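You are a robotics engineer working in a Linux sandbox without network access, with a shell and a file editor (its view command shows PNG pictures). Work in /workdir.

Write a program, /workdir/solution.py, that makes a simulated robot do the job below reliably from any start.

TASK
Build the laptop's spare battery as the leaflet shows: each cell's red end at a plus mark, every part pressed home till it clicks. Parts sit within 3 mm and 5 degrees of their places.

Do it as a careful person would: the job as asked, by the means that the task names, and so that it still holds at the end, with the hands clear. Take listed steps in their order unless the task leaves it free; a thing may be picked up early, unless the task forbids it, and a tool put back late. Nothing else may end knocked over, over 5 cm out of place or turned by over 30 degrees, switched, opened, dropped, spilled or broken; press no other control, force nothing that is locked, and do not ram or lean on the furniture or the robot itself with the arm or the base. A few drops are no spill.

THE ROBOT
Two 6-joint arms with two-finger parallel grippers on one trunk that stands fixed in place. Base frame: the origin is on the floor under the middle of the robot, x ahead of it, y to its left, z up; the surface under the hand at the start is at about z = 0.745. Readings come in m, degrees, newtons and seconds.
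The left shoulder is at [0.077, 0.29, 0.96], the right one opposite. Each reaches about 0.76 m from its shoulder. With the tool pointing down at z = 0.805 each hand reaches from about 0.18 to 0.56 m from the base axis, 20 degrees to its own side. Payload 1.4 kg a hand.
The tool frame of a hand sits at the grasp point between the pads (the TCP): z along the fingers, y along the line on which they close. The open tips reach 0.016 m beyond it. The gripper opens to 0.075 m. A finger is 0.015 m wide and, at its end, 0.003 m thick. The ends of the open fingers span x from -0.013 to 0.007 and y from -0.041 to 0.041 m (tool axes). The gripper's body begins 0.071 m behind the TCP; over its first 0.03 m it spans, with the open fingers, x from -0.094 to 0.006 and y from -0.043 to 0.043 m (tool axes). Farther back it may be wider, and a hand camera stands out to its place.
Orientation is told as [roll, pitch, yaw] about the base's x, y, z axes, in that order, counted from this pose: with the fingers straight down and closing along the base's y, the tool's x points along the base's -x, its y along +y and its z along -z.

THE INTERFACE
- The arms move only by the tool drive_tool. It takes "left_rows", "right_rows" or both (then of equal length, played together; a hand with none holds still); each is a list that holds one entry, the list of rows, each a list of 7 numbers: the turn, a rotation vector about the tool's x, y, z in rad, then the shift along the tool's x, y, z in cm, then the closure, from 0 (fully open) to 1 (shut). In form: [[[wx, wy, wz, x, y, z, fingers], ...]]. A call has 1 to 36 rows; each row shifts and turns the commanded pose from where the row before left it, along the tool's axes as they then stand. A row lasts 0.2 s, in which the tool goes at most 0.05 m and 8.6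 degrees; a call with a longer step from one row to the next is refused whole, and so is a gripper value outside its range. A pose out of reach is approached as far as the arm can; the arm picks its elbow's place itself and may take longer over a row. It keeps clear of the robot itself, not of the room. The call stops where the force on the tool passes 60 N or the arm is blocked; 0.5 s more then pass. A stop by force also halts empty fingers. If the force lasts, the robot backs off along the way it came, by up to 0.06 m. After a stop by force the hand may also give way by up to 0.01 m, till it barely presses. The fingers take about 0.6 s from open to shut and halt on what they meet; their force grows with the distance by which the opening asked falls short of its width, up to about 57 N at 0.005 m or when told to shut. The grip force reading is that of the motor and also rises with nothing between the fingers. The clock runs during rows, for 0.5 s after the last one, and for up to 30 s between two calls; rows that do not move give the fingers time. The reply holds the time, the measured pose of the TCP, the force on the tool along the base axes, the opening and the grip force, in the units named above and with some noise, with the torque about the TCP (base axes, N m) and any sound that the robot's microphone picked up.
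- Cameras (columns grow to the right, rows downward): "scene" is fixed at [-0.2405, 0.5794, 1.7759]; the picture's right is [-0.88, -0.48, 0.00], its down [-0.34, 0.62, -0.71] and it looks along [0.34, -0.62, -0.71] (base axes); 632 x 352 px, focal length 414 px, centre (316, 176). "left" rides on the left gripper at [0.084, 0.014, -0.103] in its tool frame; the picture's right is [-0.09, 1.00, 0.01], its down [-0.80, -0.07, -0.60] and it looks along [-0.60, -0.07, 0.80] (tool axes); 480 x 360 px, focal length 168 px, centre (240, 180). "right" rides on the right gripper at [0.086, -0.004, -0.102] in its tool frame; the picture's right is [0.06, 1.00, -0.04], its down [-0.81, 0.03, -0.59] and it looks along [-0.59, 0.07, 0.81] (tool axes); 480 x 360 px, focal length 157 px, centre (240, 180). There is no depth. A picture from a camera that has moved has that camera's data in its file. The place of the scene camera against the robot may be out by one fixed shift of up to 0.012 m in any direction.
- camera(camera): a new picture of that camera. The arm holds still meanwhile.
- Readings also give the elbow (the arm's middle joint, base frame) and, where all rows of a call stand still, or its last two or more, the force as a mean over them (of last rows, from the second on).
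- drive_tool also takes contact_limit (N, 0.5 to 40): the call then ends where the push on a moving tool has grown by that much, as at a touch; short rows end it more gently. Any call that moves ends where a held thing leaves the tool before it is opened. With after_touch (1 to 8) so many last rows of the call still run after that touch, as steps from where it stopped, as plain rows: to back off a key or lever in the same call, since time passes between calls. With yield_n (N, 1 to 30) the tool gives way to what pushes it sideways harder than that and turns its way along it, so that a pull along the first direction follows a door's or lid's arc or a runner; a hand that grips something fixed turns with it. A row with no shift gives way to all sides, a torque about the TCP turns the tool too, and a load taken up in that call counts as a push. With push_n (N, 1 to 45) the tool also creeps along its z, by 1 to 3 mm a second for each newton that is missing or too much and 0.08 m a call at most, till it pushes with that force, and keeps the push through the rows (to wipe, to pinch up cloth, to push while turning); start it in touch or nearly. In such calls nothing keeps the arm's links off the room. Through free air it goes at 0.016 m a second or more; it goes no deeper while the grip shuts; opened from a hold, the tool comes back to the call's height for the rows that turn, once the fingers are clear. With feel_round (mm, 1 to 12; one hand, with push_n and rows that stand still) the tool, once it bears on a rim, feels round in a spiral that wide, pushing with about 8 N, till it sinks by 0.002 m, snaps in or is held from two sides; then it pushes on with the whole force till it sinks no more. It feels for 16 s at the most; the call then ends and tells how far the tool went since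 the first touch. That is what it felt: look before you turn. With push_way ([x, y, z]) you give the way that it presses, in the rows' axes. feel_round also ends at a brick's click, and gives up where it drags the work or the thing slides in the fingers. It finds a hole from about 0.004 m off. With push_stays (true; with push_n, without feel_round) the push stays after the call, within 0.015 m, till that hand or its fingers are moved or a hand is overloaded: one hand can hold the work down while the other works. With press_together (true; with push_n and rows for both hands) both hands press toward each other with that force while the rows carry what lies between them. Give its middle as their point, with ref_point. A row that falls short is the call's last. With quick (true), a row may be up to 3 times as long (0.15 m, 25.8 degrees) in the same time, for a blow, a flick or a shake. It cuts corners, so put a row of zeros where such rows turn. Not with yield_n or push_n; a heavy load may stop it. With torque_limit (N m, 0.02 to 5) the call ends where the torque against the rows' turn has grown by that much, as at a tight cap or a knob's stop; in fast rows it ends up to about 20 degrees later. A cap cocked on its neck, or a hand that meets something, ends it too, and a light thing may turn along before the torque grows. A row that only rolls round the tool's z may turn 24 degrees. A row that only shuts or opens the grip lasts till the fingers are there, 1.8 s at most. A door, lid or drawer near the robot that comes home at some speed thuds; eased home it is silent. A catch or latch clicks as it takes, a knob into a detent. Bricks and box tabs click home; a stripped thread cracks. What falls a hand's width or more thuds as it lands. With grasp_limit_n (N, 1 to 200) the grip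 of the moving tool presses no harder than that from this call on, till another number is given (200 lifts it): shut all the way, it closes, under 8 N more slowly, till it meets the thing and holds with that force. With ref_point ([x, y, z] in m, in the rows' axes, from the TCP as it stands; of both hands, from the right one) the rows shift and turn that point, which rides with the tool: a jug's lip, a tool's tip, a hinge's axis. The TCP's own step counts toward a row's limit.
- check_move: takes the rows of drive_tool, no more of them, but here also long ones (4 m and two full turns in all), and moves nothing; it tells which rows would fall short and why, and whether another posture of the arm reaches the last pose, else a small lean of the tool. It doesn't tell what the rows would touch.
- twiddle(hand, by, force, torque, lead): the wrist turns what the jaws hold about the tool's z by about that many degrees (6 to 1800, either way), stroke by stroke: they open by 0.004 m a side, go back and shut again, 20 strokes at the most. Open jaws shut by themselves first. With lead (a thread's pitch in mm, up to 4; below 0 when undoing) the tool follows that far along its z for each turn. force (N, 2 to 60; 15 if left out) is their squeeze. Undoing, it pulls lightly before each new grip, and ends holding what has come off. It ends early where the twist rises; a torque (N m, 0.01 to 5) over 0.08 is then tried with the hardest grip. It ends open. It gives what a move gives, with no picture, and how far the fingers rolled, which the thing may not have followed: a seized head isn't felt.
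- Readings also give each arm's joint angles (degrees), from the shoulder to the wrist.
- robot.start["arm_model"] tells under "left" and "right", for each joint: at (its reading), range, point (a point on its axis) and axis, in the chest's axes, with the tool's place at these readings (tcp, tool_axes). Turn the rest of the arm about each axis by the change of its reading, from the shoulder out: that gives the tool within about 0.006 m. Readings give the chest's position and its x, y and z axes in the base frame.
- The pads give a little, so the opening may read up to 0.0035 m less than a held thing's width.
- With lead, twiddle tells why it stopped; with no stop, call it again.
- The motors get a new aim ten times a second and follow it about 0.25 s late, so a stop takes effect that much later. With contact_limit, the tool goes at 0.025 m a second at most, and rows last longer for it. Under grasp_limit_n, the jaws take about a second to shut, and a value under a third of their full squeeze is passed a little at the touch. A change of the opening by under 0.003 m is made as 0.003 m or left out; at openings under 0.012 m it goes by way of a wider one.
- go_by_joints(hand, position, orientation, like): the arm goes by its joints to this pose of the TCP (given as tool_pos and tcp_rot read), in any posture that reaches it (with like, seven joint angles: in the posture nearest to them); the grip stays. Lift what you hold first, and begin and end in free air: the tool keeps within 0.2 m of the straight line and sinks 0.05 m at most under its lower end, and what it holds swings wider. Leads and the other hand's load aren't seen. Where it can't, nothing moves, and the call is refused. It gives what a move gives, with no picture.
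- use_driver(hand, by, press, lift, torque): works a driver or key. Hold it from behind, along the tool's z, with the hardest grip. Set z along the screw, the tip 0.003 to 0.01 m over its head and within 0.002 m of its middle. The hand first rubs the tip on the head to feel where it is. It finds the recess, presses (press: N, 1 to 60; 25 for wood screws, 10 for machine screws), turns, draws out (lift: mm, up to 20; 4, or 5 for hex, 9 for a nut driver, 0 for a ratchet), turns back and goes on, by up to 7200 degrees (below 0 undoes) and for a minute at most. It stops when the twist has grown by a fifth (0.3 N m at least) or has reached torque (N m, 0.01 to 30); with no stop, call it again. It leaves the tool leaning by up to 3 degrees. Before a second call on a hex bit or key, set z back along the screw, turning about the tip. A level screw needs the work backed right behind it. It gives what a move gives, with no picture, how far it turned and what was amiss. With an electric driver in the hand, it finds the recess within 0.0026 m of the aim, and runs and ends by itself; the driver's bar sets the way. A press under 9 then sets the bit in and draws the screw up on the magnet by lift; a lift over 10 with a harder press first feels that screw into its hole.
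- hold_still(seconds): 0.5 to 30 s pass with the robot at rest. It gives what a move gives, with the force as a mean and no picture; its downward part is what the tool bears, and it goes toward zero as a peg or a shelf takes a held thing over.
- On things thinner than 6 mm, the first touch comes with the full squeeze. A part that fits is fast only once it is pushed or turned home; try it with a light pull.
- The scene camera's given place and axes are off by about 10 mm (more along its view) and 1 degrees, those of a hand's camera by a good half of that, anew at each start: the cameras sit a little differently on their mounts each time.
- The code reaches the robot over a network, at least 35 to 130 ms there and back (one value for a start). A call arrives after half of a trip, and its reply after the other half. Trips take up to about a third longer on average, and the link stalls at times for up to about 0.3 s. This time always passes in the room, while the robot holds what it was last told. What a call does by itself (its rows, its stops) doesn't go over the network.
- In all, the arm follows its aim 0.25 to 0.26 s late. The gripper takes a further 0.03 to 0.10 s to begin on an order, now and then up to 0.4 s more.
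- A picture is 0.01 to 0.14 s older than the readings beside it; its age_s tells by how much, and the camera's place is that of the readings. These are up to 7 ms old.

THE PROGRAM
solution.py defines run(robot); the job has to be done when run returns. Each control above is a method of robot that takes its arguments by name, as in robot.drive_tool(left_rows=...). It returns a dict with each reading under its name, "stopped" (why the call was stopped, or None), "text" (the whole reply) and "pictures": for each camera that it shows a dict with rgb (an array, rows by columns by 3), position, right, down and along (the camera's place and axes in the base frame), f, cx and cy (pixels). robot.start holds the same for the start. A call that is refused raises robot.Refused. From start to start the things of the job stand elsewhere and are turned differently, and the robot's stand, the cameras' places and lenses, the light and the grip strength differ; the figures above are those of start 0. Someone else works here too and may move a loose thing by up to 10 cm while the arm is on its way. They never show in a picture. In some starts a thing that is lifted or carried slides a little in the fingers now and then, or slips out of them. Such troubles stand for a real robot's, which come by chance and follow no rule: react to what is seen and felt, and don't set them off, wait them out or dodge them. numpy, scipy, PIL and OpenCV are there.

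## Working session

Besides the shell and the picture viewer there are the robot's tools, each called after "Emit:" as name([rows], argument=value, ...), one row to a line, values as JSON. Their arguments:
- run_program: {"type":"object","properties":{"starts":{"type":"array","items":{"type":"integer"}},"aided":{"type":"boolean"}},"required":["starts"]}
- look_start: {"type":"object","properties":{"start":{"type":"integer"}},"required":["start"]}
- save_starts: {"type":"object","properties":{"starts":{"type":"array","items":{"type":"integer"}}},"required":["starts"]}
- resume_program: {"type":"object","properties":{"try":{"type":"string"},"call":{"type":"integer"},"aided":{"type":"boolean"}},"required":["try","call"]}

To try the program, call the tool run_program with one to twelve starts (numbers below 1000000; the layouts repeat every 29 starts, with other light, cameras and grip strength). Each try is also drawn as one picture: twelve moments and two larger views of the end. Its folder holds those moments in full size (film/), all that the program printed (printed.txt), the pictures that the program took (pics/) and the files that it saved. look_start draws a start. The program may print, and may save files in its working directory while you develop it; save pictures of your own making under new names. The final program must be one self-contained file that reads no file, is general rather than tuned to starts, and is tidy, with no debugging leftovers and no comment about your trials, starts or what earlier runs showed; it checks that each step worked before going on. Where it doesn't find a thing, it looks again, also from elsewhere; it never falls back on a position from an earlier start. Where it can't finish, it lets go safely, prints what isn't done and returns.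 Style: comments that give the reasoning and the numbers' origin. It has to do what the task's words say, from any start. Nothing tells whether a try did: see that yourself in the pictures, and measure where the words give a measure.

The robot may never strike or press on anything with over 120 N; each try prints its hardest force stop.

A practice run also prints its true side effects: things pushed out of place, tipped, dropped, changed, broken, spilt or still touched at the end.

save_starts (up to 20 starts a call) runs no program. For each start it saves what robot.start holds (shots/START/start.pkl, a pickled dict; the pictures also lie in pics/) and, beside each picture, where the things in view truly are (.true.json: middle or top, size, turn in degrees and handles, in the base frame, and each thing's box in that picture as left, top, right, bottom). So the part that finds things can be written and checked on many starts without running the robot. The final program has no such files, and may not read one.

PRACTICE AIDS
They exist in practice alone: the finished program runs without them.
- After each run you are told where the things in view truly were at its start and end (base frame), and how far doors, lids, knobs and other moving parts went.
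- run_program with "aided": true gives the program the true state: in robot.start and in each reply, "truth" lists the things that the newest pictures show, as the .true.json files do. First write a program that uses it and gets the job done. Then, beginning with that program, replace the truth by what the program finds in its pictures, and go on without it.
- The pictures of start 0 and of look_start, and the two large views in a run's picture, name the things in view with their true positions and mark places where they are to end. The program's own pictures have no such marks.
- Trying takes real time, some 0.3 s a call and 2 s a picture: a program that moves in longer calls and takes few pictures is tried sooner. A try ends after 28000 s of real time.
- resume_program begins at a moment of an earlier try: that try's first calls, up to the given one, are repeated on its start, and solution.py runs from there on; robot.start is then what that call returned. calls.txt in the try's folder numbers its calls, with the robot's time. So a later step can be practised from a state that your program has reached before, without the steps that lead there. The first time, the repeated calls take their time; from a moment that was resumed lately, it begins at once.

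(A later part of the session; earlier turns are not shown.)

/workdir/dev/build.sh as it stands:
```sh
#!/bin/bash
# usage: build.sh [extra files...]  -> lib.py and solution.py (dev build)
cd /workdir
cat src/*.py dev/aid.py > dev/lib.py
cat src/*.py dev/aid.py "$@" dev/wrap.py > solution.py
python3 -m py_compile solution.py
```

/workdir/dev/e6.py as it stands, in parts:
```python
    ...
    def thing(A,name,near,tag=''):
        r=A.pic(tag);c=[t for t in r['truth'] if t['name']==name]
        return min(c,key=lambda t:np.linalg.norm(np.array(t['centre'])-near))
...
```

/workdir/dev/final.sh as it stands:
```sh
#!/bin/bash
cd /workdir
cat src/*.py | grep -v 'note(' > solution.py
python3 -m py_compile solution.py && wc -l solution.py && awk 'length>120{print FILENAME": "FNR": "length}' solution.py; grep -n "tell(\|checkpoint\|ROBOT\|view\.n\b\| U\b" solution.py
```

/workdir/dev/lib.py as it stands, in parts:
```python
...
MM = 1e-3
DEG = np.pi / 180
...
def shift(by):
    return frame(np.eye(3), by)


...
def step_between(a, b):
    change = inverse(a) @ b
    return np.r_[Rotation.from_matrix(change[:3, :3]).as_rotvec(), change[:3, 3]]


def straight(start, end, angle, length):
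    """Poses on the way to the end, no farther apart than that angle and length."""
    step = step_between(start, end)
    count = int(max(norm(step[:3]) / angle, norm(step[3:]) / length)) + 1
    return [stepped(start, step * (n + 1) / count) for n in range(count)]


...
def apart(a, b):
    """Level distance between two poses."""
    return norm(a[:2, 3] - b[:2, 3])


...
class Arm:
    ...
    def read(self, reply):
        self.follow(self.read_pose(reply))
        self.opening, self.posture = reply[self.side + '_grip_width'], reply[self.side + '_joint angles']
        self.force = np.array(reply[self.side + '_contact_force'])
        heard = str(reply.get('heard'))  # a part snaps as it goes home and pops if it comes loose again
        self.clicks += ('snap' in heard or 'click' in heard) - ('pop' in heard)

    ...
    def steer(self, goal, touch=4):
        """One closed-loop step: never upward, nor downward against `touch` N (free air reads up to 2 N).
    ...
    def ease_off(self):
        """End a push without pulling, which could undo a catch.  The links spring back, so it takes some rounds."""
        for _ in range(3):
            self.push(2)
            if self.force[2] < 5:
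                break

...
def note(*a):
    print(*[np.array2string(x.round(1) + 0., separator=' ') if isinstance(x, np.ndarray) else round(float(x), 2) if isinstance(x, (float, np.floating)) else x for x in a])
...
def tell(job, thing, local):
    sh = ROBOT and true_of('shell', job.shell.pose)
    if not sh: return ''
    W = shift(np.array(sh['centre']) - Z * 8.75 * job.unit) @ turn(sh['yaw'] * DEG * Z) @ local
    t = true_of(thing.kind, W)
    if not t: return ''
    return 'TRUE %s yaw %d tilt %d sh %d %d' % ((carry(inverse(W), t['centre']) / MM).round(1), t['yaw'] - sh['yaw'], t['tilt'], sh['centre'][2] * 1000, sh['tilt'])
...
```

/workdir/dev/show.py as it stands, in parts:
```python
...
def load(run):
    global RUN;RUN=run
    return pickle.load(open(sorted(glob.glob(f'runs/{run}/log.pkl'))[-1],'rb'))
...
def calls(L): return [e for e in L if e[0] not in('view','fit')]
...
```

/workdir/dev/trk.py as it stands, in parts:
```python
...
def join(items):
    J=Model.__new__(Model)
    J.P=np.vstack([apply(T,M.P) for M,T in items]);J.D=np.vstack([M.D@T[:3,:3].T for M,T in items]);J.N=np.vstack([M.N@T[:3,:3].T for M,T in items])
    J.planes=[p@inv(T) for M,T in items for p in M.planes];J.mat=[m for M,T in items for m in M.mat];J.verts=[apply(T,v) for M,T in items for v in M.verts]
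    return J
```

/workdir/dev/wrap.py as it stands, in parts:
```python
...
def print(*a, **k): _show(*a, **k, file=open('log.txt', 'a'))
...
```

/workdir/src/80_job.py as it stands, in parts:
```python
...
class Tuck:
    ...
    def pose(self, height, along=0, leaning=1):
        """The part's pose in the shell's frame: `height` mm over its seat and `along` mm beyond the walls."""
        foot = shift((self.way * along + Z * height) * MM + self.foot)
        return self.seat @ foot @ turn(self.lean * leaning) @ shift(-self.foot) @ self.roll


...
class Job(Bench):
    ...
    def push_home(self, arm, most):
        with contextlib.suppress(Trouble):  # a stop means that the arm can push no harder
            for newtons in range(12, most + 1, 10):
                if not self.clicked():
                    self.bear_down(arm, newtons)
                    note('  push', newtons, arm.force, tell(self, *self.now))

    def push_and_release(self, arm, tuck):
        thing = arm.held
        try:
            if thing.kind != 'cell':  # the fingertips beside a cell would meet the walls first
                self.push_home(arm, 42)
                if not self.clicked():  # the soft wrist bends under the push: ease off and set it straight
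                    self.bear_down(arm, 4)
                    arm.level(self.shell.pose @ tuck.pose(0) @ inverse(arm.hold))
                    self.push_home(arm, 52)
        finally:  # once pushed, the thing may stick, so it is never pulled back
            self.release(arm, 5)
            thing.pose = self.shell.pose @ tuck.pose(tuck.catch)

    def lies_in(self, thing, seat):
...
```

```bash
cd /workdir; cat /tmp/bash_jobs.1000/105fd7f3314a/stdout /tmp/bash_jobs.1000/105fd7f3314a/stderr; cat /tmp/bash_jobs.1000/105fd7f3314a/rc; ps aux | grep dev.sh1 | head -3
```

```text
041_start0 True [ -2. -14.  -2.] 0.91 0.71 | 0.70 0.57 10 5.4s	041_start15 True [ 0. 12. -8.] 0.93 0.78 | 0.67 0.59 69 12.3s
041_start30 True [  4.  -8. -27.] 0.95 0.70 | 0.78 0.67 11 11.4s	041_start31 True [ -7.  17. -11.] 0.88 0.77 | 0.70 0.65 11 12.7s
041_start32 True [ -4. -19. -17.] 0.90 0.81 | 0.69 0.73 9 12.3s	041_start33 True [  8. -24. -18.] 0.76 0.82 | 0.60 0.61 69 12.2s
041_start34 True [  5.  -7. -38.] 0.80 0.85 | 0.61 0.67 69 4.9s	041_start35 True [-11.  -6. -21.] 0.88 0.88 | 0.77 0.87 69 7.9s
041_start36 True [ 13.  -1. -38.] 0.93 0.82 | 0.69 0.65 70 9.9s	041_start37 True [ 18. -22. -26.] 0.87 0.78 | 0.68 0.62 11 8.6s
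041_start38 True [  6. -15. -26.] 0.87 0.82 | 0.71 0.69 12 12.2s	041_start44 True [-13.  11.  -2.] 0.86 0.83 | 0.68 0.62 12 8.9s
045_start15 True [-0. 12. -8.] 0.93 0.78 | 0.67 0.57 69 12.5s	045_start39 True [  9. -15. -20.] 0.90 0.73 | 0.73 0.69 13 8.6s
045_start40 True [ -4.   8. -34.] 0.80 0.82 | 0.65 0.66 12 5.4s	045_start41 True [ 18.  23. -30.] 0.91 0.74 | 0.84 0.62 69 11.5s
045_start42 True [  6. -13. -10.] 0.86 0.85 | 0.63 0.64 70 16.3s	045_start43 True [  8. -17. -26.] 0.89 0.82 | 0.69 0.61 70 9.1s
045_start45 True [  5.  -5. -41.] 0.88 0.83 | 0.68 0.66 69 13.0s	045_start46 True [  3.  -7. -13.] 0.88 0.74 | 0.73 0.60 10 11.7s
045_start47 True [ 16.  -8. -23.] 0.87 0.78 | 0.72 0.69 10 15.5s	045_start48 True [-11.  11. -15.] 0.95 0.65 | 0.75 0.63 69 8.4s
045_start58 True [  6. -19.  -3.] 0.85 0.78 | 0.65 0.64 9 5.0s	045_start59 True [ 12.  -9. -35.] 0.95 0.80 | 0.78 0.74 9 10.8s
046_start60 True [-18.   5.  -8.] 0.88 0.82 | 0.70 0.64 10 11.8s	046_start61 True [ -4. -14. -28.] 0.90 0.83 | 0.70 0.64 11 10.6s
046_start62 True [ 13. -30. -21.] 0.87 0.79 | 0.70 0.72 11 11.5s	046_start63 True [ -1.  -1. -30.] 0.93 0.82 | 0.73 0.66 70 7.9s
046_start64 True [  2.  -9. -18.] 0.96 0.81 | 0.72 0.64 69 8.4s	046_start65 True [-3. -0. -8.] 0.80 0.81 | 0.64 0.61 71 8.3s
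046_start66 True [ 12. -16. -26.] 0.89 0.80 | 0.69 0.75 11 8.3s	046_start67 True [-9. -2.  4.] 0.97 0.76 | 0.74 0.56 10 12.7s
046_start68 True [ 18. -23. -39.] 0.88 0.80 | 0.72 0.73 12 12.0s	046_start69 True [ -4.  -4. -42.] 0.85 0.81 | 0.69 0.74 11 8.7s
046_start70 True [ 17.  15. -33.] 0.80 0.78 | 0.59 0.65 9 5.9s	046_start72 True [  9. -23. -21.] 0.84 0.83 | 0.67 0.67 71 11.7s
047_start60 True [-18.   5.  -8.] 0.88 0.81 | 0.71 0.63 11 13.4s	047_start65 True [-3. -0. -8.] 0.80 0.81 | 0.64 0.61 71 9.4s
047_start71 True [ 10. -15. -13.] 0.92 0.85 | 0.65 0.65 70 13.4s	047_start73 True [-10.  17. -12.] 0.89 0.82 | 0.66 0.71 14 9.6s
047_start74 True [  5. -12. -33.] 0.90 0.81 | 0.65 0.66 70 12.8s	047_start75 True [-3.  4. -6.] 0.81 0.81 | 0.64 0.67 12 13.1s
047_start76 True [ 10. -10. -17.] 0.82 0.77 | 0.69 0.67 11 18.6s	047_start77 True [ -1.  13. -22.] 0.93 0.74 | 0.70 0.65 70 15.0s
047_start87 True [-11. -10.   4.] 0.97 0.79 | 0.72 0.65 10 6.1s	047_start88 True [ 12.  -5. -30.] 0.88 0.81 | 0.65 0.69 8 9.1s
047_start89 True [  1.   4. -26.] 0.83 0.81 | 0.69 0.67 12 9.1s	047_start90 True [ -3.  -9. -14.] 0.93 0.76 | 0.69 0.64 8 12.4s
0
agent    13217  0.0  0.0   4320  2668 ?        S    12:10   0:00 grep dev.sh1
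```

```bash
cd /workdir; cat > dev/dr.py <<'EOF'
from dev.show import *
for pat in sys.argv[1:]:
  for d in sorted(glob.glob(f'runs/{pat}*')):
    run=d.split('/')[1];C=calls(load(run))
    st=sorted(int(f.split('state')[1][:-4]) for f in glob.glob(d+'/state*.pkl'))
    P={i:(np.array(t['centre'])*1000,t['yaw']) for i,c in enumerate(C) for t in c[2].get('truth',[]) if t['name']=='battery shell'}
    ks=sorted(P);p0,y0=P[ks[0]]
    at=lambda n:P[max(k for k in ks if k<=n)]
    print(run,' '.join('%d,%d'%tuple((at(n)[0]-p0)[:2].round()) for n in st[1:]),'| yaw',round(at(st[-1])[1]-y0), 'z0',round(p0[2]))
EOF
python3 -m dev.dr 041 045 046 047
```

```text
041_start0 4,6 1,3 1,2 0,0 -1,-1 0,1 0,2 1,5 1,5 | yaw 0 z0 769
041_start15 0,7 0,5 -4,9 -7,8 -7,7 -6,5 -6,7 -8,14 | yaw -3 z0 765
041_start30 0,4 -2,-1 -2,-1 -2,0 0,2 1,4 0,4 -1,4 -1,2 | yaw 0 z0 758
041_start31 0,-5 2,-11 1,-7 1,-2 0,-2 0,-5 -2,-2 -2,0 -1,-1 | yaw -2 z0 778
041_start32 0,0 0,0 0,0 0,0 0,-2 1,0 0,0 0,0 | yaw 0 z0 766
041_start33 0,4 -1,-1 -1,3 0,0 0,-1 0,1 0,2 0,3 1,2 | yaw 0 z0 766
041_start34 -1,1 -1,-4 -1,-5 -1,-3 0,-5 0,-3 -1,1 0,4 0,4 | yaw 0 z0 765
041_start35 1,5 -1,2 -1,0 -1,-2 2,0 2,-1 0,2 1,6 0,4 | yaw -1 z0 770
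041_start36 0,0 0,0 0,0 0,0 0,0 0,0 0,0 1,0 1,0 | yaw 0 z0 768
041_start37 0,2 0,1 0,-1 0,0 0,-1 1,-1 0,0 0,2 -9,0 | yaw 0 z0 762
041_start38 2,3 2,6 2,1 1,-1 1,0 1,0 0,1 -1,3 0,1 | yaw 0 z0 767
041_start44 0,6 0,0 -1,3 -1,-1 -11,1 -13,0 -6,6 -4,20 -4,18 | yaw 2 z0 765
045_start15 0,6 0,3 -3,4 -3,2 -3,3 -2,6 -3,8 -3,14 0,13 | yaw -3 z0 765
045_start39 -1,1 -1,1 0,-1 -1,1 1,1 0,-1 -1,1 -1,1 -1,-1 | yaw 0 z0 770
045_start40 0,3 0,3 0,-2 0,3 0,1 0,0 0,1 0,3 0,2 | yaw 0 z0 760
045_start41 1,4 -1,2 -2,4 -2,1 -2,4 -2,4 -2,4 -2,4 -2,4 | yaw 0 z0 771
045_start42 0,0 0,0 0,0 0,0 0,0 0,0 0,0 0,0 0,0 | yaw 0 z0 756
045_start43 1,5 1,2 0,-3 1,1 1,5 1,2 1,4 1,5 1,4 | yaw 0 z0 774
045_start45 0,5 -1,-1 -1,2 -1,-1 0,2 1,-1 -1,1 -1,4 1,3 | yaw -1 z0 760
045_start46 -1,-4 -2,4 -2,-3 0,0 0,0 0,0 -1,2 -1,7 -1,6 | yaw -1 z0 777
045_start47 0,4 1,-3 0,0 0,2 0,0 0,-3 0,-1 0,1 2,0 | yaw 0 z0 764
045_start48 0,1 0,1 0,1 0,1 1,1 1,1 1,1 1,1 1,1 | yaw 0 z0 760
045_start58 1,4 -1,1 1,5 0,4 -1,0 0,2 0,7 0,11 0,11 | yaw -1 z0 769
045_start59 0,3 -2,-3 -2,-4 -1,-3 2,-1 2,1 -1,4 -1,4 -1,4 | yaw 0 z0 758
046_start60 1,-6 4,-12 4,-11 4,-10 4,-9 2,-8 2,-8 | yaw 2 z0 778
046_start61 0,-1 0,0 0,-1 0,-1 0,0 0,0 0,0 0,0 0,-1 | yaw 0 z0 766
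046_start62 0,5 -1,2 0,0 0,3 0,2 1,-2 0,0 0,3 1,2 | yaw 0 z0 766
046_start63 0,3 -1,-4 0,-4 0,-1 0,2 0,0 -1,3 -1,5 1,4 | yaw 0 z0 765
046_start64 0,3 -1,0 -1,4 -1,2 -1,5 1,3 -1,4 -1,6 1,4 | yaw 0 z0 770
046_start65 0,0 0,0 0,0 0,0 0,0 0,0 1,0 1,0 1,0 | yaw 0 z0 768
046_start66 0,1 0,-1 -1,1 0,-1 1,1 0,-1 0,1 0,1 0,0 | yaw 0 z0 762
046_start67 1,4 -1,8 -1,5 -3,4 -5,8 -6,5 0,15 1,19 7,17 | yaw 0 z0 767
046_start68 -1,1 -1,0 -1,1 0,1 0,1 0,-1 -1,1 -1,1 1,-1 | yaw 0 z0 770
046_start69 0,2 0,2 0,-2 0,2 0,2 0,3 0,3 0,3 0,3 | yaw 0 z0 760
046_start70 -1,3 -2,-2 -2,-1 -2,3 -2,-1 -1,1 -3,3 -2,4 -1,4 | yaw 0 z0 771
046_start72 0,5 0,2 0,-1 -1,1 0,5 0,3 0,5 0,6 0,6 | yaw 0 z0 774
047_start60 0,-3 1,-8 1,-7 0,-6 1,-7 1,-7 1,-5 1,-5 0,-6 | yaw -1 z0 778
047_start65 0,0 0,0 0,0 0,0 0,0 0,0 0,0 0,0 0,0 | yaw 0 z0 768
047_start71 0,0 0,0 0,0 0,0 0,0 0,0 0,0 0,0 0,0 | yaw 0 z0 756
047_start73 0,6 0,3 1,8 1,10 1,7 1,8 1,15 2,23 2,21 | yaw 1 z0 765
047_start74 1,3 -1,0 -1,3 -1,-1 1,3 1,0 -1,2 0,5 2,3 | yaw 0 z0 760
047_start75 -2,-4 -3,3 0,0 -1,2 -1,4 0,3 -1,6 -1,10 0,10 | yaw 1 z0 777
047_start76 0,4 -1,1 -1,3 0,1 0,0 1,-2 0,3 0,4 1,2 | yaw 0 z0 764
047_start77 0,0 0,0 1,0 | yaw 0 z0 760
047_start87 1,5 -3,1 -6,2 -4,6 -5,3 -5,9 0,21 2,36 4,35 | yaw -1 z0 769
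047_start88 1,4 -2,0 -2,-4 -2,-3 -1,0 -1,1 -1,4 -1,4 -1,4 | yaw 0 z0 758
047_start89 -1,-6 -1,-11 -1,-8 1,-6 0,-6 1,-5 -3,-6 -3,0 -4,-2 | yaw -1 z0 778
047_start90 0,1 0,0 0,1 0,-4 0,1 0,1 -3,-1 -3,1 -4,0 | yaw -2 z0 766
```

```bash
cd /workdir; sed -n '/===== guard/,/===== lid/p' runs/047_start87/log.txt | cut -c1-170 | grep -v "^  z"; python3 -m dev.t 047_start87 490 526 shell | cut -c1-150 | awk 'NR%1==0' | head -40
```

```text
===== guard board call 479 t 0
PLAN guard board 3.91 11.67 right [0. 1. 0.] 22.88 0 False
 watch 482 guard board 0.95 0.69 [ 0.4  0.   0.2 -1.5  0.1  0.2]
 watch 485 guard board 0.87 0.74 [ 0.3 -0.3  0.1  0.3 -0.3  0.7]
 grip 19.7 20.05 [-0.2  0.2  0.   0.7  0.6  1.5]
 held 493 0.88 0.87 0.87 0 [ 0.  -0.8  0.1  0.   0.1 -0.1]
 held 496 0.77 0.82 0.82 0 [ 0.  -0.4  0.1 -0.2  0.1 -0.1]
 watch 496 shell 0.92 0.91 [ 0.2  0.1 -0.1 -1.3  1.3 -0.4]
 held 499 0.73 0.75 0.76 0 [ 0.  -0.3 -0.1  0.1  0.1  0. ]
 watch 499 shell 0.9 0.9 [ 0.2  0.1  0.  -0.3  0.3 -0.2]
  over [-1.  1.  0.] [ -5.1 -12.3  -0.3   1.1  -2.6  12.8] TRUE [ 1.  -2.  12.7] yaw 0 tilt 13 sh 769 0
  dip 5.43 [ 0.7 -1.7  6.4] [-0.5  0.3  3.3] TRUE [ 0.1 -3.1  5.7] yaw 0 tilt 12 sh 769 3
  drawn [-4.   2.5  3.8] [ 0.1 -1.9  2.5] TRUE [-1.4  0.8  2.7] yaw 0 tilt 13 sh 769 4
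  low [-4.8  3.5  2.6] [-1.7 -3.1  5.2] TRUE [-0.5  1.9  2.7] yaw 1 tilt 12 sh 769 5
  level [  0.4   0.6   0.4 -11.3   6.4   0.1] [-0.5  0.2  4.9] TRUE [0.4 1.3 1.7] yaw -1 tilt 4 sh 768 5
  push 12 [ 0.4 -0.1 12.6] TRUE [0.3 0.6 0.7] yaw -2 tilt 4 sh 768 5
  push 22 [-0.3 -1.4 24.8] TRUE [0.3 0.6 0.7] yaw -2 tilt 4 sh 768 5
  push 32 [-0.4  0.  29.9] TRUE [0.3 0.6 0.7] yaw -2 tilt 4 sh 768 5
   [519] ['heard: snap']
  push 42 [-1.3  0.1 39.9] TRUE [ 0.3  0.6 -0.3] yaw -2 tilt 4 sh 768 4
 watch 526 shell 0.88 0.92 [  0.2  -0.3   1.7 -12.9   2.6   0.2]
===== connector call 526 t 0
PLAN connector 5.59 22.22 right [ 0. -1.  0.] 32.8 0 True
 watch 530 connector 0.92 0.71 [-0.4  0.   0.   0.1  1.   0.2]
 watch 533 connector 0.92 0.71 [-0.1  0.1  0.  -0.3 -0.2  0.1]
 grip 21.9 22.5 [ 0.   0.1  0.2  0.2 -0.8  0.7]
 held 540 0.74 0.72 0.72 0 [ 0.1 -0.1  0.  -0.2  0.2  0.3]
 identify 557 connector [16.2  8.6  8.2  8.2] [0. 0. 1.] [305.8  -8.7 764. ]
 identify 560 connector [32.2 18.  16.7 16.5] [0. 0. 1.] [305.5  -8.4 765. ]
PLAN connector 0.77 6.08 right [ 0. -1.  0.] 0.65 0 False
 watch 563 connector 1.0 0.73 [-0.1 -0.2  0.   0.4  0.1  0.1]
 watch 566 connector 1.0 0.71 [-0.1 -0.2  0.1 -0.2  0.1  0. ]
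 grip 21.6 22.5 [ 0.2 -0.1  0.2  0.1 -0.9 -0.9]
 held 573 0.71 0.71 0.71 0 [ 0.  -0.6  0.1  0.2  0.   0.1]
 held 576 0.83 0.89 0.91 0 [ 0.  -0.1  0.   0.1 -0.1 -0.1]
 watch 576 shell 0.75 0.8 [ 0.1 -0.1  0.   0.1  0.4 -0.2]
 held 579 0.93 0.92 0.86 0 [0.  0.1 0.1 0.  0.  0.1]
 watch 579 shell 0.65 0.87 [ 0.1  0.3  0.   0.7 -0.1 -0.1]
  over [-1. -1.  0.] [10.1  2.5  0.4  2.6  1.9 15.4] TRUE [ 1.5  1.4 15.5] yaw 0 tilt 9 sh 769 0
  dip 6.54 [2.7 2.1 5.7] [ 0.4 -0.3  1.5] TRUE [1.4 3.5 5.5] yaw 1 tilt 9 sh 769 5
  drawn [-0.7 -2.2  5.1] [ 1.1 -0.4  1.7] TRUE [0.8 0.4 5.5] yaw 1 tilt 10 sh 769 4
  low [-1.7 -3.   4.8] [ 1.2 -2.1  4.8] TRUE [ 0.9 -0.6  5.5] yaw 1 tilt 10 sh 769 4
  level [ 0.1  2.3  0.2 -3.9 -2.2  3. ] [ 0.2 -2.1  5.4] TRUE [0.8 0.4 3.5] yaw 0 tilt 4 sh 769 5
 held 596 1.0 1.0 1.0 0 [0. 0. 0. 0. 0. 0.]
 watch 596 shell 0.63 0.85 [-0.5  0.3  0.1 -3.3 -2.2  0.2]
  seen [ 0.5  1.9  0.1 -0.7 -0.2  3.5] TRUE [0.8 0.4 3.5] yaw 0 tilt 4 sh 769 5
  push 12 [-1.6 -5.4 11.1] TRUE [0.6 0.3 3.5] yaw 0 tilt 6 sh 768 5
   [598] ['heard: snap']
  push 22 [-0.7 -6.1 21. ] TRUE [0.6 0.3 0.5] yaw 0 tilt 6 sh 768 5
 watch 604 shell 0.75 0.91 [  0.6   0.    0.7 -11.1   2.3   1. ]
===== lid call 604 t 0
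490 ('r', [378, -304, 784], 19.7, -0.2)  ('shel', [409, -15, 769], -97, 0)
491 ('r', [377, -304, 823], 19.7, -0.2)  ('shel', [409, -15, 769], -97, 0)
492 ('r', [378, -304, 829], 19.7, -1.0)  ('shel', [409, -15, 769], -97, 0)
493 None  ('shel', [409, -15, 769], -97, 0)
494 ('r', [397, -118, 826], 19.7, -0.7)  ('shel', [409, -15, 769], -97, 0)
495 ('r', [398, -114, 822], 19.7, 0.1)  ('shel', [409, -15, 769], -97, 0)
496 None  ('shel', [409, -15, 769], -97, 0)
497 ('r', [395, -114, 810], 19.7, 0.7)  ('shel', [409, -15, 769], -97, 0)
498 ('r', [394, -113, 804], 19.7, -0.9)  ('shel', [409, -15, 769], -97, 0)
499 None  ('shel', [409, -15, 769], -97, 0)
500 ('r', [395, -112, 798], 19.7, 0.0)  ('shel', [409, -15, 769], -97, 0)
501 ('r', [396, -113, 796], 19.7, 1.2)  ('shel', [409, -15, 769], -97, 0)
502 ('r', [395, -113, 792], 19.7, 0.3)  ('shel', [409, -15, 769], -97, 1)
503 ('r', [396, -112, 791], 19.7, 1.7)  ('shel', [410, -15, 769], -97, 2)
504 ('r', [396, -114, 791], 19.7, 3.3)  ('shel', [410, -15, 769], -97, 3)
505 ('r', [396, -112, 791], 19.7, 1.4)  ('shel', [410, -15, 769], -97, 3)
506 ('r', [399, -111, 790], 19.7, 2.2)  ('shel', [410, -15, 769], -97, 2)
507 ('r', [400, -110, 789], 19.7, 1.3)  ('shel', [410, -15, 769], -97, 4)
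508 ('r', [400, -110, 788], 19.7, 1.7)  ('shel', [410, -15, 769], -97, 4)
509 ('r', [400, -108, 788], 19.7, 2.5)  ('shel', [411, -13, 769], -97, 4)
510 ('r', [401, -108, 788], 19.7, 3.8)  ('shel', [411, -12, 769], -97, 5)
511 ('r', [402, -108, 787], 19.7, 4.6)  ('shel', [411, -12, 769], -97, 5)
512 ('r', [402, -108, 787], 19.7, 5.2)  ('shel', [411, -12, 769], -97, 5)
513 ('r', [405, -103, 783], 19.7, 3.8)  ('shel', [414, -3, 768], -96, 5)
514 ('r', [405, -103, 783], 19.7, 2.3)  ('shel', [414, -3, 768], -96, 5)
515 ('r', [405, -104, 782], 19.7, 4.9)  ('shel', [414, -3, 768], -96, 5)
516 ('r', [404, -105, 781], 19.7, 12.6)  ('shel', [414, -3, 768], -95, 5)
517 ('r', [402, -106, 779], 19.7, 24.8)  ('shel', [414, -3, 768], -95, 5)
518 ('r', [398, -107, 774], 19.7, 29.9)  ('shel', [414, -3, 768], -95, 5)
519 ('r', [397, -108, 771], 19.7, 39.9) snap ('shel', [414, -3, 768], -95, 4)
520 ('r', [406, -103, 781], 19.7, 5.6)  ('shel', [415, -3, 768], -95, 4)
521 ('r', [406, -102, 781], 19.7, 3.6)  ('shel', [415, -3, 769], -95, 4)
522 ('r', [405, -104, 780], 24.8, 2.3)  ('shel', [415, -3, 769], -95, 5)
523 ('r', [402, -104, 793], 24.8, -1.8)  ('shel', [414, -3, 769], -95, 0)
524 ('r', [402, -105, 802], 24.8, -0.7)  ('shel', [414, -3, 769], -95, 0)
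525 ('r', [402, -106, 802], 39.7, -1.0)  ('shel', [414, -3, 769], -95, 0)
526 None  ('shel', [414, -3, 769], -95, 0)
```

```bash
cd /workdir; cat > /tmp/e.py <<'EOF'
from dev.ed import *
sub('src/80_job.py', '''    def push_and_release(self, arm, tuck):
''', '''    def slide_back(self, arm):
        """A shell that lies on top of its rails has no stop against the draws, so the lid takes it back lengthwise."""
        start, back = arm.pose, self.shell.pose[:3, 0] * step_between(self.shell.pose, self.jig)[3]
        for goal in straight(start, shift(back) @ start, DEG, 4 * MM):
            arm.steer(goal)
            note('  back', arm.pose[:3, 3] / MM, arm.force, tell(self, *self.now))
        self.shell.pose = shift((arm.pose - start)[:3, 3] * (1, 1, 0)) @ self.shell.pose

    def push_and_release(self, arm, tuck):
''', '''                    self.push_home(arm, 52)
''', '''                    self.push_home(arm, 52)
            if thing.kind == 'lid' and apart(self.shell.pose, self.jig) > .025:  # half the way to being out of place
                arm.ease_off()
                self.slide_back(arm)
''')
EOF
python3 -c "exec(open('/tmp/e.py').read())"; cat dev/resume.sh; dev/resume.sh 047_start87 604
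```

```text
#!/bin/bash
# resume.sh RUN CALL [x.py]: dev build that continues from a checkpoint (x.py defines go(job))
cd /workdir
dev/build.sh
python3 - $1 $2 > /tmp/res.py <<'P'
import sys,base64,zlib,io
from dev.lib import *
from dev.lib import _P
j=restore(f'runs/{sys.argv[1]}/state{sys.argv[2]}.pkl');j.calibration.sightings=[];b=io.BytesIO();_P(b).dump(j)
print(f'''
def go(job): job.build(); job.clear_hands()
def experiment(robot):
    import base64, zlib, io
    job = restore(io.BytesIO(zlib.decompress(base64.b64decode({base64.b64encode(zlib.compress(b.getvalue()))}))))
    for a in job.arms:
        a.robot = robot; a.read(robot.start)
        if norm((a.reading - a.command)[:3, 3]) > .015: a.command = a.reading; a.parked = False; a.closure = 1 - a.opening / OPEN
    for t in job.things: t.shape = job.shape_of(t.kind)
    go(job)
''')
P
dev/build.sh /tmp/res.py $3
```

Emit:
resume_program(try="047_start87", call=604, aided=true)

```text
start 87: the program ran to its end; ended at 926 s after 62 calls; force stops 0; side effects: none; picture: runs/048_start87/film.png
truly, at the start (base frame, m): battery cell middle [0.326, 0.294, 0.765], turned 86.0 degrees; battery cell middle [0.411, 0.298, 0.765], turned 105.0 degrees; battery cell middle [0.522, 0.273, 0.765], turned -19.0 degrees; battery cell middle [0.319, 0.205, 0.765], turned 86.0 degrees; battery cell middle [0.403, 0.188, 0.765], turned -115.0 degrees; battery cell middle [0.489, 0.172, 0.765], turned 0.0 degrees; guard board middle [0.375, -0.304, 0.764], turned 49.0 degrees; battery connector middle [0.265, -0.253, 0.763], turned 106.0 degrees; battery lid middle [0.447, -0.357, 0.765], turned -84.0 degrees; battery shell middle [0.414, -0.024, 0.769], turned -94.0 degrees; teal battery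 work board middle [0.375, -0.024, 0.753], turned -94.0 degrees; battery leaflet middle [0.715, -0.085, 0.878], turned -85.0 degrees
truly, at the end (base frame, m): battery cell middle [0.423, -0.074, 0.772], turned -95.0 degrees; battery cell middle [0.405, -0.001, 0.773], turned -96.0 degrees; battery cell middle [0.398, -0.071, 0.772], turned -95.0 degrees; battery cell middle [0.411, 0.07, 0.772], turned -95.0 degrees; battery cell middle [0.437, 0.068, 0.773], turned -96.0 degrees; guard board middle [0.406, -0.119, 0.774], turned -96.0 degrees; battery connector middle [0.404, -0.139, 0.773], turned -96.0 degrees; battery lid middle [0.415, -0.021, 0.776], turned -95.0 degrees
```

```bash
cd /workdir; tail -22 runs/048_start87/log.txt | cut -c1-150; dev/final.sh
```

```text
 watch 20 shell 0.8 0.83 [ 0.2 -0.1 -0.2 -2.1  0.6  1. ]
 held 24 0.99 0.99 0.99 0 [-0.1  0.   0.   0.   0.   0. ]
  over [1. 1. 0.] [ 4.  -0.8  0.1 -3.9 -3.4 15.3] TRUE [-3.8 -2.3 18.6] yaw 0 tilt 2 sh 769 0
  dip 5.99 [-2.7 -3.5  6.7] [ 0.3 -0.2  1. ] TRUE [-2.7 -3.3 10.6] yaw 0 tilt 2 sh 769 5
  drawn [1.5 1.3 0.9] [3.3 4.6 0. ] TRUE [0.  0.  3.6] yaw 0 tilt 1 sh 769 1
  low [ 2.4  1.5 -1.1] [-1.5 -0.5  4.6] TRUE [0.  0.  2.6] yaw 0 tilt 1 sh 769 1
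  level [-0.2  0.1  0.1  0.9  2.6 -1.4] [-1.6 -1.2  4.8] TRUE [-0.1  1.   2.6] yaw 0 tilt 2 sh 769 2
  push 12 [-2.9 -2.1 10.8] TRUE [-1.  -0.1  2.6] yaw 0 tilt 2 sh 769 2
  push 22 [ 0.7  0.7 22.6] TRUE [0.  0.  1.6] yaw 0 tilt 2 sh 769 2
   [44] ['heard: snap']
  push 32 [-0.8 -1.  30.3] TRUE [0.  0.  1.6] yaw 0 tilt 2 sh 768 2
  back [416.4  25.7 785.7] [2.  2.  2.4] TRUE [0.  0.  1.6] yaw 0 tilt 1 sh 769 1
  back [415.6  25.2 785.8] [1.9 3.3 2.7] TRUE [-0.1  1.   1.6] yaw 0 tilt 1 sh 769 1
  back [415.3  23.  785.5] [1.9 3.8 3. ] TRUE [0.  0.  1.6] yaw 0 tilt 1 sh 769 1
  back [415.6  17.  785.5] [1.3 3.1 2.8] TRUE [0.  0.  1.6] yaw 0 tilt 1 sh 769 1
  back [415.9  11.1 785.8] [3.4 5.3 3. ] TRUE [1.  0.1 1.6] yaw 0 tilt 1 sh 769 1
  back [415.4   7.9 785.5] [1.1 2.3 1.7] TRUE [-0.1  1.   1.6] yaw 0 tilt 1 sh 769 1
  back [415.7   4.4 785.6] [1.3 1.8 2.4] TRUE [-0.   0.   1.6] yaw 0 tilt 2 sh 769 2
  back [415.9  -1.3 785.4] [0.6 2.  1.4] TRUE [0.  0.  1.6] yaw 1 tilt 2 sh 769 2
  back [415.1  -3.7 785.2] [-2.   0.3  5.4] TRUE [0.  0.  1.6] yaw 0 tilt 2 sh 769 2
  back [414.9  -8.1 785.5] [1.1 3.9 3.3] TRUE [-0.   0.   1.6] yaw 0 tilt 2 sh 769 2
cpu 3 call 62 t 926
1734 solution.py
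```

Emit:
run_program(starts=[20,21,22,23,24,25,26,27,28])

```text
start 20: the program ran to its end; ended at 1112 s after 759 calls; force stops 0; side effects: none; picture: runs/049_start20/film.png
truly, at the start (base frame, m): battery cell middle [0.327, 0.292, 0.773], turned -2.0 degrees; battery cell middle [0.394, 0.292, 0.773], turned 87.0 degrees; battery cell middle [0.541, 0.251, 0.773], turned -84.0 degrees; battery cell middle [0.328, 0.163, 0.773], turned -56.0 degrees; battery cell middle [0.425, 0.137, 0.773], turned -86.0 degrees; battery cell middle [0.558, 0.168, 0.773], turned -30.0 degrees; guard board middle [0.378, -0.349, 0.771], turned -83.0 degrees; battery connector middle [0.365, -0.462, 0.771], turned -20.0 degrees; battery lid middle [0.566, -0.39, 0.773], turned 145.0 degrees; teal battery work board middle [0.454, -0.078, 0.761], turned -86.0 degrees; battery shell middle [0.492, -0.075, 0.773], turned -86.0 degrees
truly, at the end (base frame, m): battery cell middle [0.483, -0.124, 0.776], turned -85.0 degrees; battery cell middle [0.478, -0.058, 0.776], turned -86.0 degrees; battery cell middle [0.507, -0.123, 0.776], turned -86.0 degrees; battery cell middle [0.498, 0.01, 0.776], turned -86.0 degrees; battery cell middle [0.502, -0.056, 0.776], turned -86.0 degrees; battery cell middle [0.474, 0.008, 0.776], turned -86.0 degrees; battery lid middle [0.492, -0.075, 0.779], turned -86.0 degrees
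The battery is built: every part has clicked home.

start 21: the program ran to its end; ended at 1241 s after 905 calls; force stops 0; side effects: none; picture: runs/049_start21/film.png
truly, at the start (base frame, m): battery cell middle [0.34, 0.392, 0.773], turned 96.0 degrees; battery cell middle [0.407, 0.424, 0.773], turned 29.0 degrees; battery cell middle [0.561, 0.418, 0.773], turned 31.0 degrees; battery cell middle [0.35, 0.225, 0.773], turned -140.0 degrees; battery cell middle [0.431, 0.275, 0.773], turned -90.0 degrees; battery cell middle [0.542, 0.281, 0.773], turned 149.0 degrees; guard board middle [0.434, -0.128, 0.771], turned -179.0 degrees; battery lid middle [0.519, -0.23, 0.773], turned 6.0 degrees
truly, at the end (base frame, m): battery cell middle [0.497, -0.012, 0.778], turned -92.0 degrees; battery cell middle [0.5, 0.058, 0.777], turned -93.0 degrees; battery cell middle [0.474, 0.059, 0.777], turned -92.0 degrees; battery cell middle [0.472, -0.011, 0.779], turned -91.0 degrees; battery cell middle [0.495, -0.083, 0.78], turned -92.0 degrees; battery cell middle [0.469, -0.082, 0.78], turned -91.0 degrees; battery connector middle [0.48, -0.149, 0.781], turned -90.0 degrees; battery lid middle [0.484, -0.031, 0.782], turned -92.0 degrees
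The battery is built: every part has clicked home.

start 22: the program ran to its end; ended at 1098 s after 765 calls; force stops 0; side effects: none; picture: runs/049_start22/film.png
truly, at the start (base frame, m): battery cell middle [0.237, 0.304, 0.762], turned 94.0 degrees; battery cell middle [0.293, 0.308, 0.762], turned -86.0 degrees; battery cell middle [0.444, 0.313, 0.762], turned -135.0 degrees; battery cell middle [0.193, 0.274, 0.762], turned 121.0 degrees; battery cell middle [0.255, 0.13, 0.762], turned -44.0 degrees; battery cell middle [0.405, 0.217, 0.762], turned -97.0 degrees; guard board middle [0.314, -0.317, 0.76], turned 19.0 degrees; battery lid middle [0.411, -0.257, 0.762], turned 123.0 degrees; battery shell middle [0.364, 0.015, 0.765], turned -86.0 degrees; teal battery work board middle [0.326, 0.009, 0.75], turned -86.0 degrees; battery leaflet middle [0.688, -0.082, 0.875], turned -107.0 degrees
truly, at the end (base frame, m): battery cell middle [0.379, -0.032, 0.766], turned -86.0 degrees; battery cell middle [0.375, 0.036, 0.768], turned -86.0 degrees; battery cell middle [0.35, 0.034, 0.768], turned -86.0 degrees; battery cell middle [0.355, -0.034, 0.766], turned -86.0 degrees; battery connector middle [0.371, -0.097, 0.765], turned -86.0 degrees; battery lid middle [0.364, 0.016, 0.771], turned -86.0 degrees
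The battery is built: every part has clicked home.

start 23: the program ran to its end; ended at 1142 s after 780 calls; force stops 0; side effects: none; picture: runs/049_start23/film.png
truly, at the start (base frame, m): battery cell middle [0.317, 0.174, 0.766], turned -3.0 degrees; battery cell middle [0.387, 0.232, 0.766], turned 90.0 degrees; battery cell middle [0.502, 0.275, 0.766], turned 118.0 degrees; battery cell middle [0.278, 0.128, 0.766], turned 21.0 degrees; battery cell middle [0.367, 0.083, 0.766], turned 144.0 degrees; battery cell middle [0.476, 0.124, 0.766], turned 37.0 degrees; guard board middle [0.325, -0.38, 0.765], turned 44.0 degrees; battery connector middle [0.301, -0.322, 0.764], turned 13.0 degrees; battery lid middle [0.494, -0.402, 0.766], turned -54.0 degrees; teal battery work board middle [0.402, -0.083, 0.754], turned -90.0 degrees; battery shell middle [0.44, -0.083, 0.766], turned -90.0 degrees; water bottle middle [-0.059, 0.567, 0.959], turned 32.0 degrees; lid middle [-0.059, 0.567, 1.062], turned 32.0 degrees
truly, at the end (base frame, m): battery cell middle [0.45, -0.119, 0.769], turned -90.0 degrees; battery cell middle [0.427, 0.009, 0.769], turned -90.0 degrees; battery cell middle [0.427, -0.055, 0.769], turned -89.0 degrees; battery cell middle [0.427, -0.119, 0.769], turned -89.0 degrees; battery cell middle [0.45, -0.055, 0.769], turned -90.0 degrees; battery cell middle [0.45, 0.009, 0.769], turned -90.0 degrees; guard board middle [0.439, -0.161, 0.77], turned -89.0 degrees; battery connector middle [0.439, -0.179, 0.769], turned -90.0 degrees; battery lid middle [0.438, -0.073, 0.772], turned -90.0 degrees; water bottle middle [-0.059, 0.567, 0.959], turned 32.0 degrees; lid middle [-0.059, 0.567, 1.062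], turned 32.0 degrees
The battery is built: every part has clicked home.

start 24: the program ran to its end; ended at 1076 s after 751 calls; force stops 0; side effects: none; picture: runs/049_start24/film.png
truly, at the start (base frame, m): battery cell middle [0.266, 0.214, 0.766], turned 93.0 degrees; battery cell middle [0.325, 0.217, 0.766], turned -87.0 degrees; battery cell middle [0.457, 0.255, 0.766], turned -62.0 degrees; battery cell middle [0.218, 0.153, 0.766], turned 79.0 degrees; battery cell middle [0.33, 0.13, 0.766], turned -87.0 degrees; battery cell middle [0.413, 0.101, 0.766], turned 41.0 degrees; guard board middle [0.359, -0.46, 0.765], turned -137.0 degrees; battery connector middle [0.229, -0.35, 0.764], turned 51.0 degrees; battery lid middle [0.489, -0.33, 0.766], turned 93.0 degrees; battery shell middle [0.395, -0.089, 0.768], turned -87.0 degrees; teal battery work board middle [0.356, -0.089, 0.754], turned -87.0 degrees
truly, at the end (base frame, m): battery cell middle [0.378, -0.002, 0.77], turned -87.0 degrees; battery cell middle [0.403, -0.001, 0.77], turned -87.0 degrees; battery cell middle [0.385, -0.14, 0.772], turned -87.0 degrees; battery connector middle [0.401, -0.204, 0.773], turned -87.0 degrees; battery lid middle [0.395, -0.089, 0.774], turned -87.0 degrees; battery shell middle [0.395, -0.089, 0.768], turned -87.0 degrees; teal battery work board middle [0.356, -0.089, 0.754], turned -87.0 degrees
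The battery is built: every part has clicked home.

start 25: the program ran to its end; ended at 923 s after 682 calls; force stops 0; side effects: none; picture: runs/049_start25/film.png
truly, at the start (base frame, m): battery cell middle [0.243, 0.368, 0.773], turned -83.0 degrees; battery cell middle [0.299, 0.375, 0.773], turned 97.0 degrees; battery cell middle [0.414, 0.4, 0.773], turned 77.0 degrees; battery cell middle [0.253, 0.281, 0.773], turned -83.0 degrees; battery cell middle [0.309, 0.287, 0.773], turned 97.0 degrees; battery cell middle [0.475, 0.29, 0.773], turned -140.0 degrees; guard board middle [0.267, -0.307, 0.772], turned 133.0 degrees; battery connector middle [0.247, -0.248, 0.771], turned -109.0 degrees; battery lid middle [0.471, -0.185, 0.773], turned -74.0 degrees; teal battery work board middle [0.349, 0.071, 0.761], turned -83.0 degrees; battery shell middle [0.387, 0.076, 0.773], turned -83.0 degrees
truly, at the end (base frame, m): battery cell middle [0.374, 0.097, 0.776], turned -83.0 degrees; battery cell middle [0.397, 0.099, 0.776], turned -84.0 degrees; battery cell middle [0.39, 0.163, 0.776], turned -84.0 degrees; battery cell middle [0.366, 0.161, 0.776], turned -83.0 degrees; battery cell middle [0.404, 0.035, 0.776], turned -84.0 degrees; battery cell middle [0.381, 0.033, 0.776], turned -83.0 degrees; battery connector middle [0.399, -0.026, 0.776], turned -84.0 degrees; battery lid middle [0.387, 0.081, 0.779], turned -84.0 degrees; battery shell middle [0.387, 0.081, 0.773], turned -84.0 degrees
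The battery is built: every part has clicked home.

start 26: the program ran to its end; ended at 1015 s after 743 calls; force stops 0; side effects: none; picture: runs/049_start26/film.png
truly, at the start (base frame, m): battery cell middle [0.225, 0.237, 0.765], turned -79.0 degrees; battery cell middle [0.352, 0.282, 0.765], turned -87.0 degrees; battery cell middle [0.42, 0.273, 0.765], turned 90.0 degrees; battery cell middle [0.259, 0.166, 0.765], turned 22.0 degrees; battery cell middle [0.351, 0.129, 0.765], turned -95.0 degrees; battery cell middle [0.41, 0.124, 0.765], turned -95.0 degrees; guard board middle [0.274, -0.349, 0.764], turned 126.0 degrees; battery connector middle [0.268, -0.434, 0.763], turned -96.0 degrees; battery lid middle [0.419, -0.401, 0.765], turned -139.0 degrees; battery shell middle [0.386, -0.095, 0.765], turned -95.0 degrees; teal battery work board middle [0.347, -0.091, 0.753], turned -95.0 degrees; battery leaflet middle [0.706, -0.017, 0.879], turned -94.0 degrees
truly, at the end (base frame, m): battery cell middle [0.376, -0.071, 0.768], turned -96.0 degrees; battery cell middle [0.382, -0.006, 0.768], turned -95.0 degrees; battery cell middle [0.37, -0.136, 0.768], turned -94.0 degrees; battery cell middle [0.399, -0.073, 0.768], turned -95.0 degrees; battery cell middle [0.405, -0.008, 0.768], turned -95.0 degrees; battery connector middle [0.376, -0.199, 0.768], turned -96.0 degrees; battery lid middle [0.386, -0.09, 0.771], turned -95.0 degrees; battery shell middle [0.386, -0.09, 0.765], turned -95.0 degrees; teal battery work board middle [0.347, -0.091, 0.753], turned -95.0 degrees
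The battery is built: every part has clicked home.

start 27: the program ran to its end; ended at 974 s after 689 calls; force stops 0; side effects: none; picture: runs/049_start27/film.png
truly, at the start (base frame, m): battery cell middle [0.266, 0.212, 0.761], turned -116.0 degrees; battery cell middle [0.384, 0.25, 0.761], turned -150.0 degrees; battery cell middle [0.478, 0.2, 0.761], turned -21.0 degrees; battery cell middle [0.286, 0.101, 0.762], turned -94.0 degrees; battery cell middle [0.342, 0.097, 0.762], turned 86.0 degrees; battery cell middle [0.454, 0.077, 0.761], turned 83.0 degrees; guard board middle [0.44, -0.365, 0.76], turned -40.0 degrees; battery connector middle [0.217, -0.485, 0.759], turned -142.0 degrees; battery lid middle [0.432, -0.492, 0.761], turned -27.0 degrees; battery shell middle [0.381, -0.125, 0.761], turned -94.0 degrees; teal battery work board middle [0.341, -0.122, 0.748], turned -94.0 degrees; battery leaflet middle [0.684, -0.13, 0.874], turned -90.0 degrees
truly, at the end (base frame, m): battery cell middle [0.364, -0.178, 0.764], turned -93.0 degrees; battery lid middle [0.381, -0.125, 0.768], turned -94.0 degrees; water bottle middle [-0.072, 0.596, 0.953], turned 48.0 degrees; battery shell middle [0.381, -0.125, 0.761], turned -94.0 degrees; teal battery work board middle [0.341, -0.122, 0.748], turned -94.0 degrees
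The battery is built: every part has clicked home.

start 28: the program ran to its end; ended at 1083 s after 757 calls; force stops 0; side effects: none; picture: runs/049_start28/film.png
truly, at the start (base frame, m): battery cell middle [0.341, 0.356, 0.759], turned 107.0 degrees; battery cell middle [0.404, 0.37, 0.759], turned 84.0 degrees; battery cell middle [0.46, 0.348, 0.759], turned 57.0 degrees; battery cell middle [0.251, 0.189, 0.759], turned -95.0 degrees; battery cell middle [0.375, 0.215, 0.759], turned -96.0 degrees; battery cell middle [0.514, 0.253, 0.759], turned 148.0 degrees; guard board middle [0.226, -0.301, 0.757], turned 10.0 degrees; battery connector middle [0.284, -0.357, 0.757], turned -110.0 degrees; battery lid middle [0.426, -0.327, 0.759], turned -44.0 degrees; battery shell middle [0.407, -0.014, 0.759], turned -96.0 degrees; teal battery work board middle [0.368, -0.01, 0.747], turned -96.0 degrees
truly, at the end (base frame, m): battery cell middle [0.404, 0.068, 0.762], turned -96.0 degrees; battery cell middle [0.421, 0.001, 0.762], turned -96.0 degrees; battery cell middle [0.414, -0.063, 0.762], turned -96.0 degrees; battery cell middle [0.397, 0.004, 0.762], turned -96.0 degrees; battery cell middle [0.427, 0.066, 0.762], turned -96.0 degrees; battery cell middle [0.39, -0.061, 0.762], turned -96.0 degrees; guard board middle [0.398, -0.104, 0.763], turned -96.0 degrees; battery connector middle [0.396, -0.123, 0.762], turned -96.0 degrees; battery lid middle [0.407, -0.015, 0.765], turned -96.0 degrees
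The battery is built: every part has clicked home.
```

View /workdir/runs/049_start21/film.png

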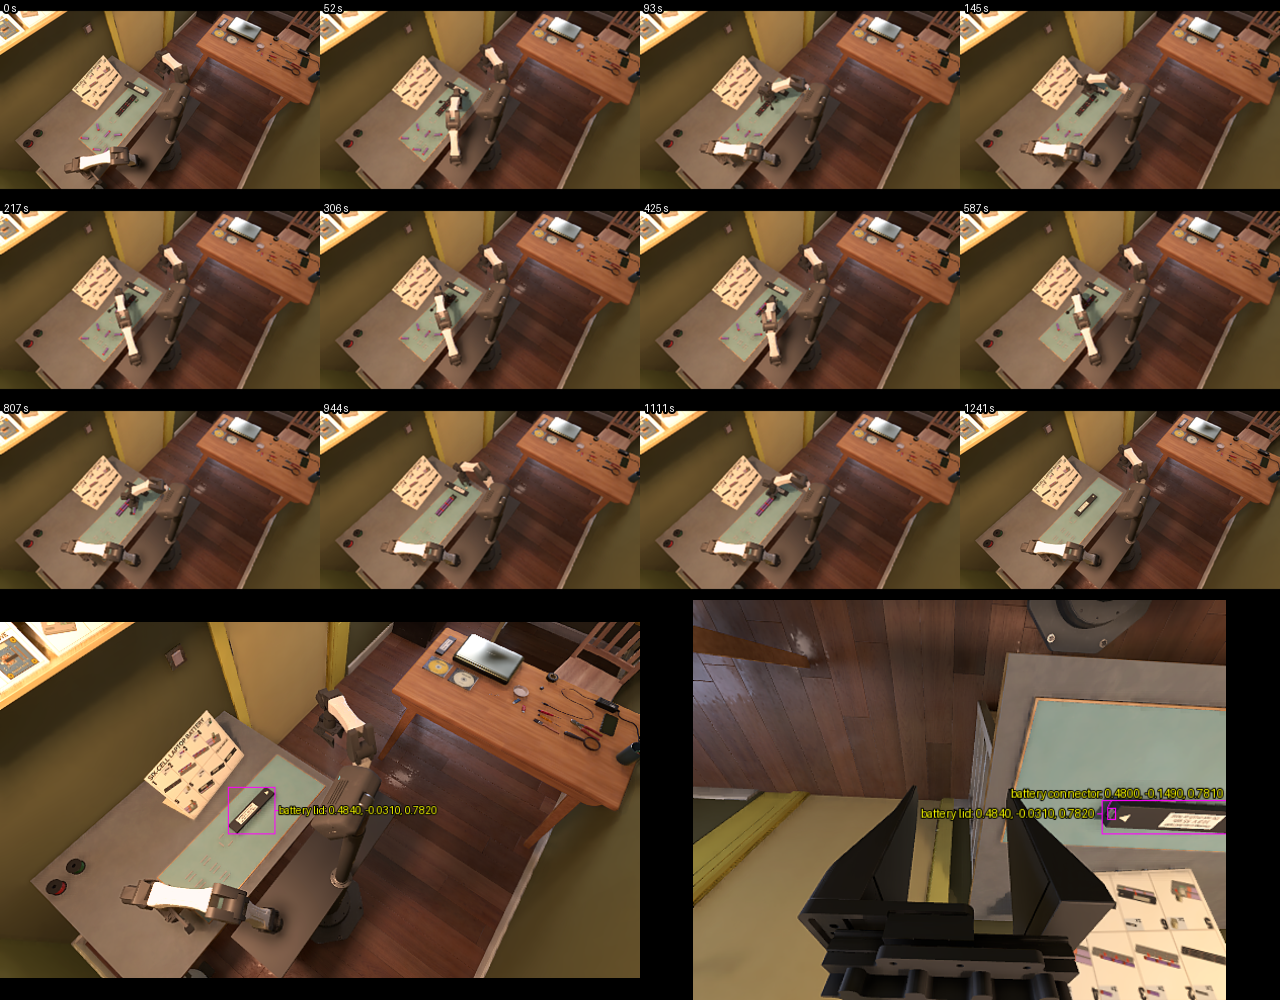

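```bash
cd /workdir; ls runs/049_start21 runs/049_start21/film; ls runs/049_start21/pics | wc -l; ls runs/049_start21/pics | tail -8; cat runs/049_start21/printed.txt; head -5 runs/049_start21/calls.txt | cut -c1-200; md5sum solution.py
```

```text
runs/049_start21:
calls.txt
film
film.png
pics
printed.txt
solution.py

runs/049_start21/film:
00_0s.png
01_52s.png
02_93s.png
03_145s.png
04_217s.png
05_306s.png
06_425s.png
07_587s.png
08_807s.png
09_944s.png
10_1111s.png
11_1241s.png
260
919_right.json
919_right.png
927_right.json
927_right.png
930_right.json
930_right.png
934_right.json
934_right.png
The battery is built: every part has clicked home.
1 1.8 s drive_tool
2 7.6 s drive_tool
3 7.7 s camera
4 29.7 s drive_tool
5 29.8 s camera
05313f0bb94214195bce837788b80c92  solution.py
```

```bash
cd /workdir; cat > dev/chk.py <<'EOF'
import sys,glob,cv2,json,numpy as np,re
ims=[]
for d in sorted(glob.glob(f'runs/{sys.argv[1]}_*'),key=lambda d:int(d.split('start')[1])):
    F=sorted(glob.glob(d+'/pics/*.png'),key=lambda f:int(f.split('/')[-1].split('_')[0]))[-22:-2]
    A=[]
    for f in F:
        im=cv2.imread(f).astype(int);b,g,r=im.transpose(2,0,1);A.append((((np.minimum(r,b)-g>25)|(r-np.maximum(g,b)>90))[:230]).sum())
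    k=max(i for i,a in enumerate(A) if a>.42*max(A[-10:]))
    im=cv2.imread(F[k])[0:230,90:390];im=cv2.resize(im,None,fx=1.6,fy=1.6,interpolation=cv2.INTER_CUBIC)
    cv2.putText(im,d.split('_')[1]+' '+F[k].split('/')[-1][:-4],(3,16),0,.6,(255,255,255),2);ims.append(im)
n=4 if len(ims)>9 else 3
while len(ims)%n: ims.append(ims[0]*0)
cv2.imwrite('v/a.png',np.vstack([np.hstack(ims[i:i+n]) for i in range(0,len(ims),n)]))
EOF
python3 dev/chk.py 049
python3 - <<'EOF'
import glob,cv2,numpy as np,json
ims=[]
for d in ['runs/047_start88']+sorted(glob.glob('/workdir/runs/049_*')):
    f=sorted(glob.glob(d+'/film/*.png'))[0];im=cv2.imread(f);print(im.shape,end=' ')
    c=im[60:230,110:290];ims.append(cv2.resize(c,None,fx=2.1,fy=2.1,interpolation=cv2.INTER_CUBIC))
cv2.imwrite('v/b.png',np.vstack([np.hstack(ims[:5]),np.hstack(ims[5:])]))
EOF
```

```text
(400, 640, 3) (400, 640, 3) (400, 640, 3) (400, 640, 3) (400, 640, 3) (400, 640, 3) (400, 640, 3) (400, 640, 3) (400, 640, 3) (400, 640, 3) 
```

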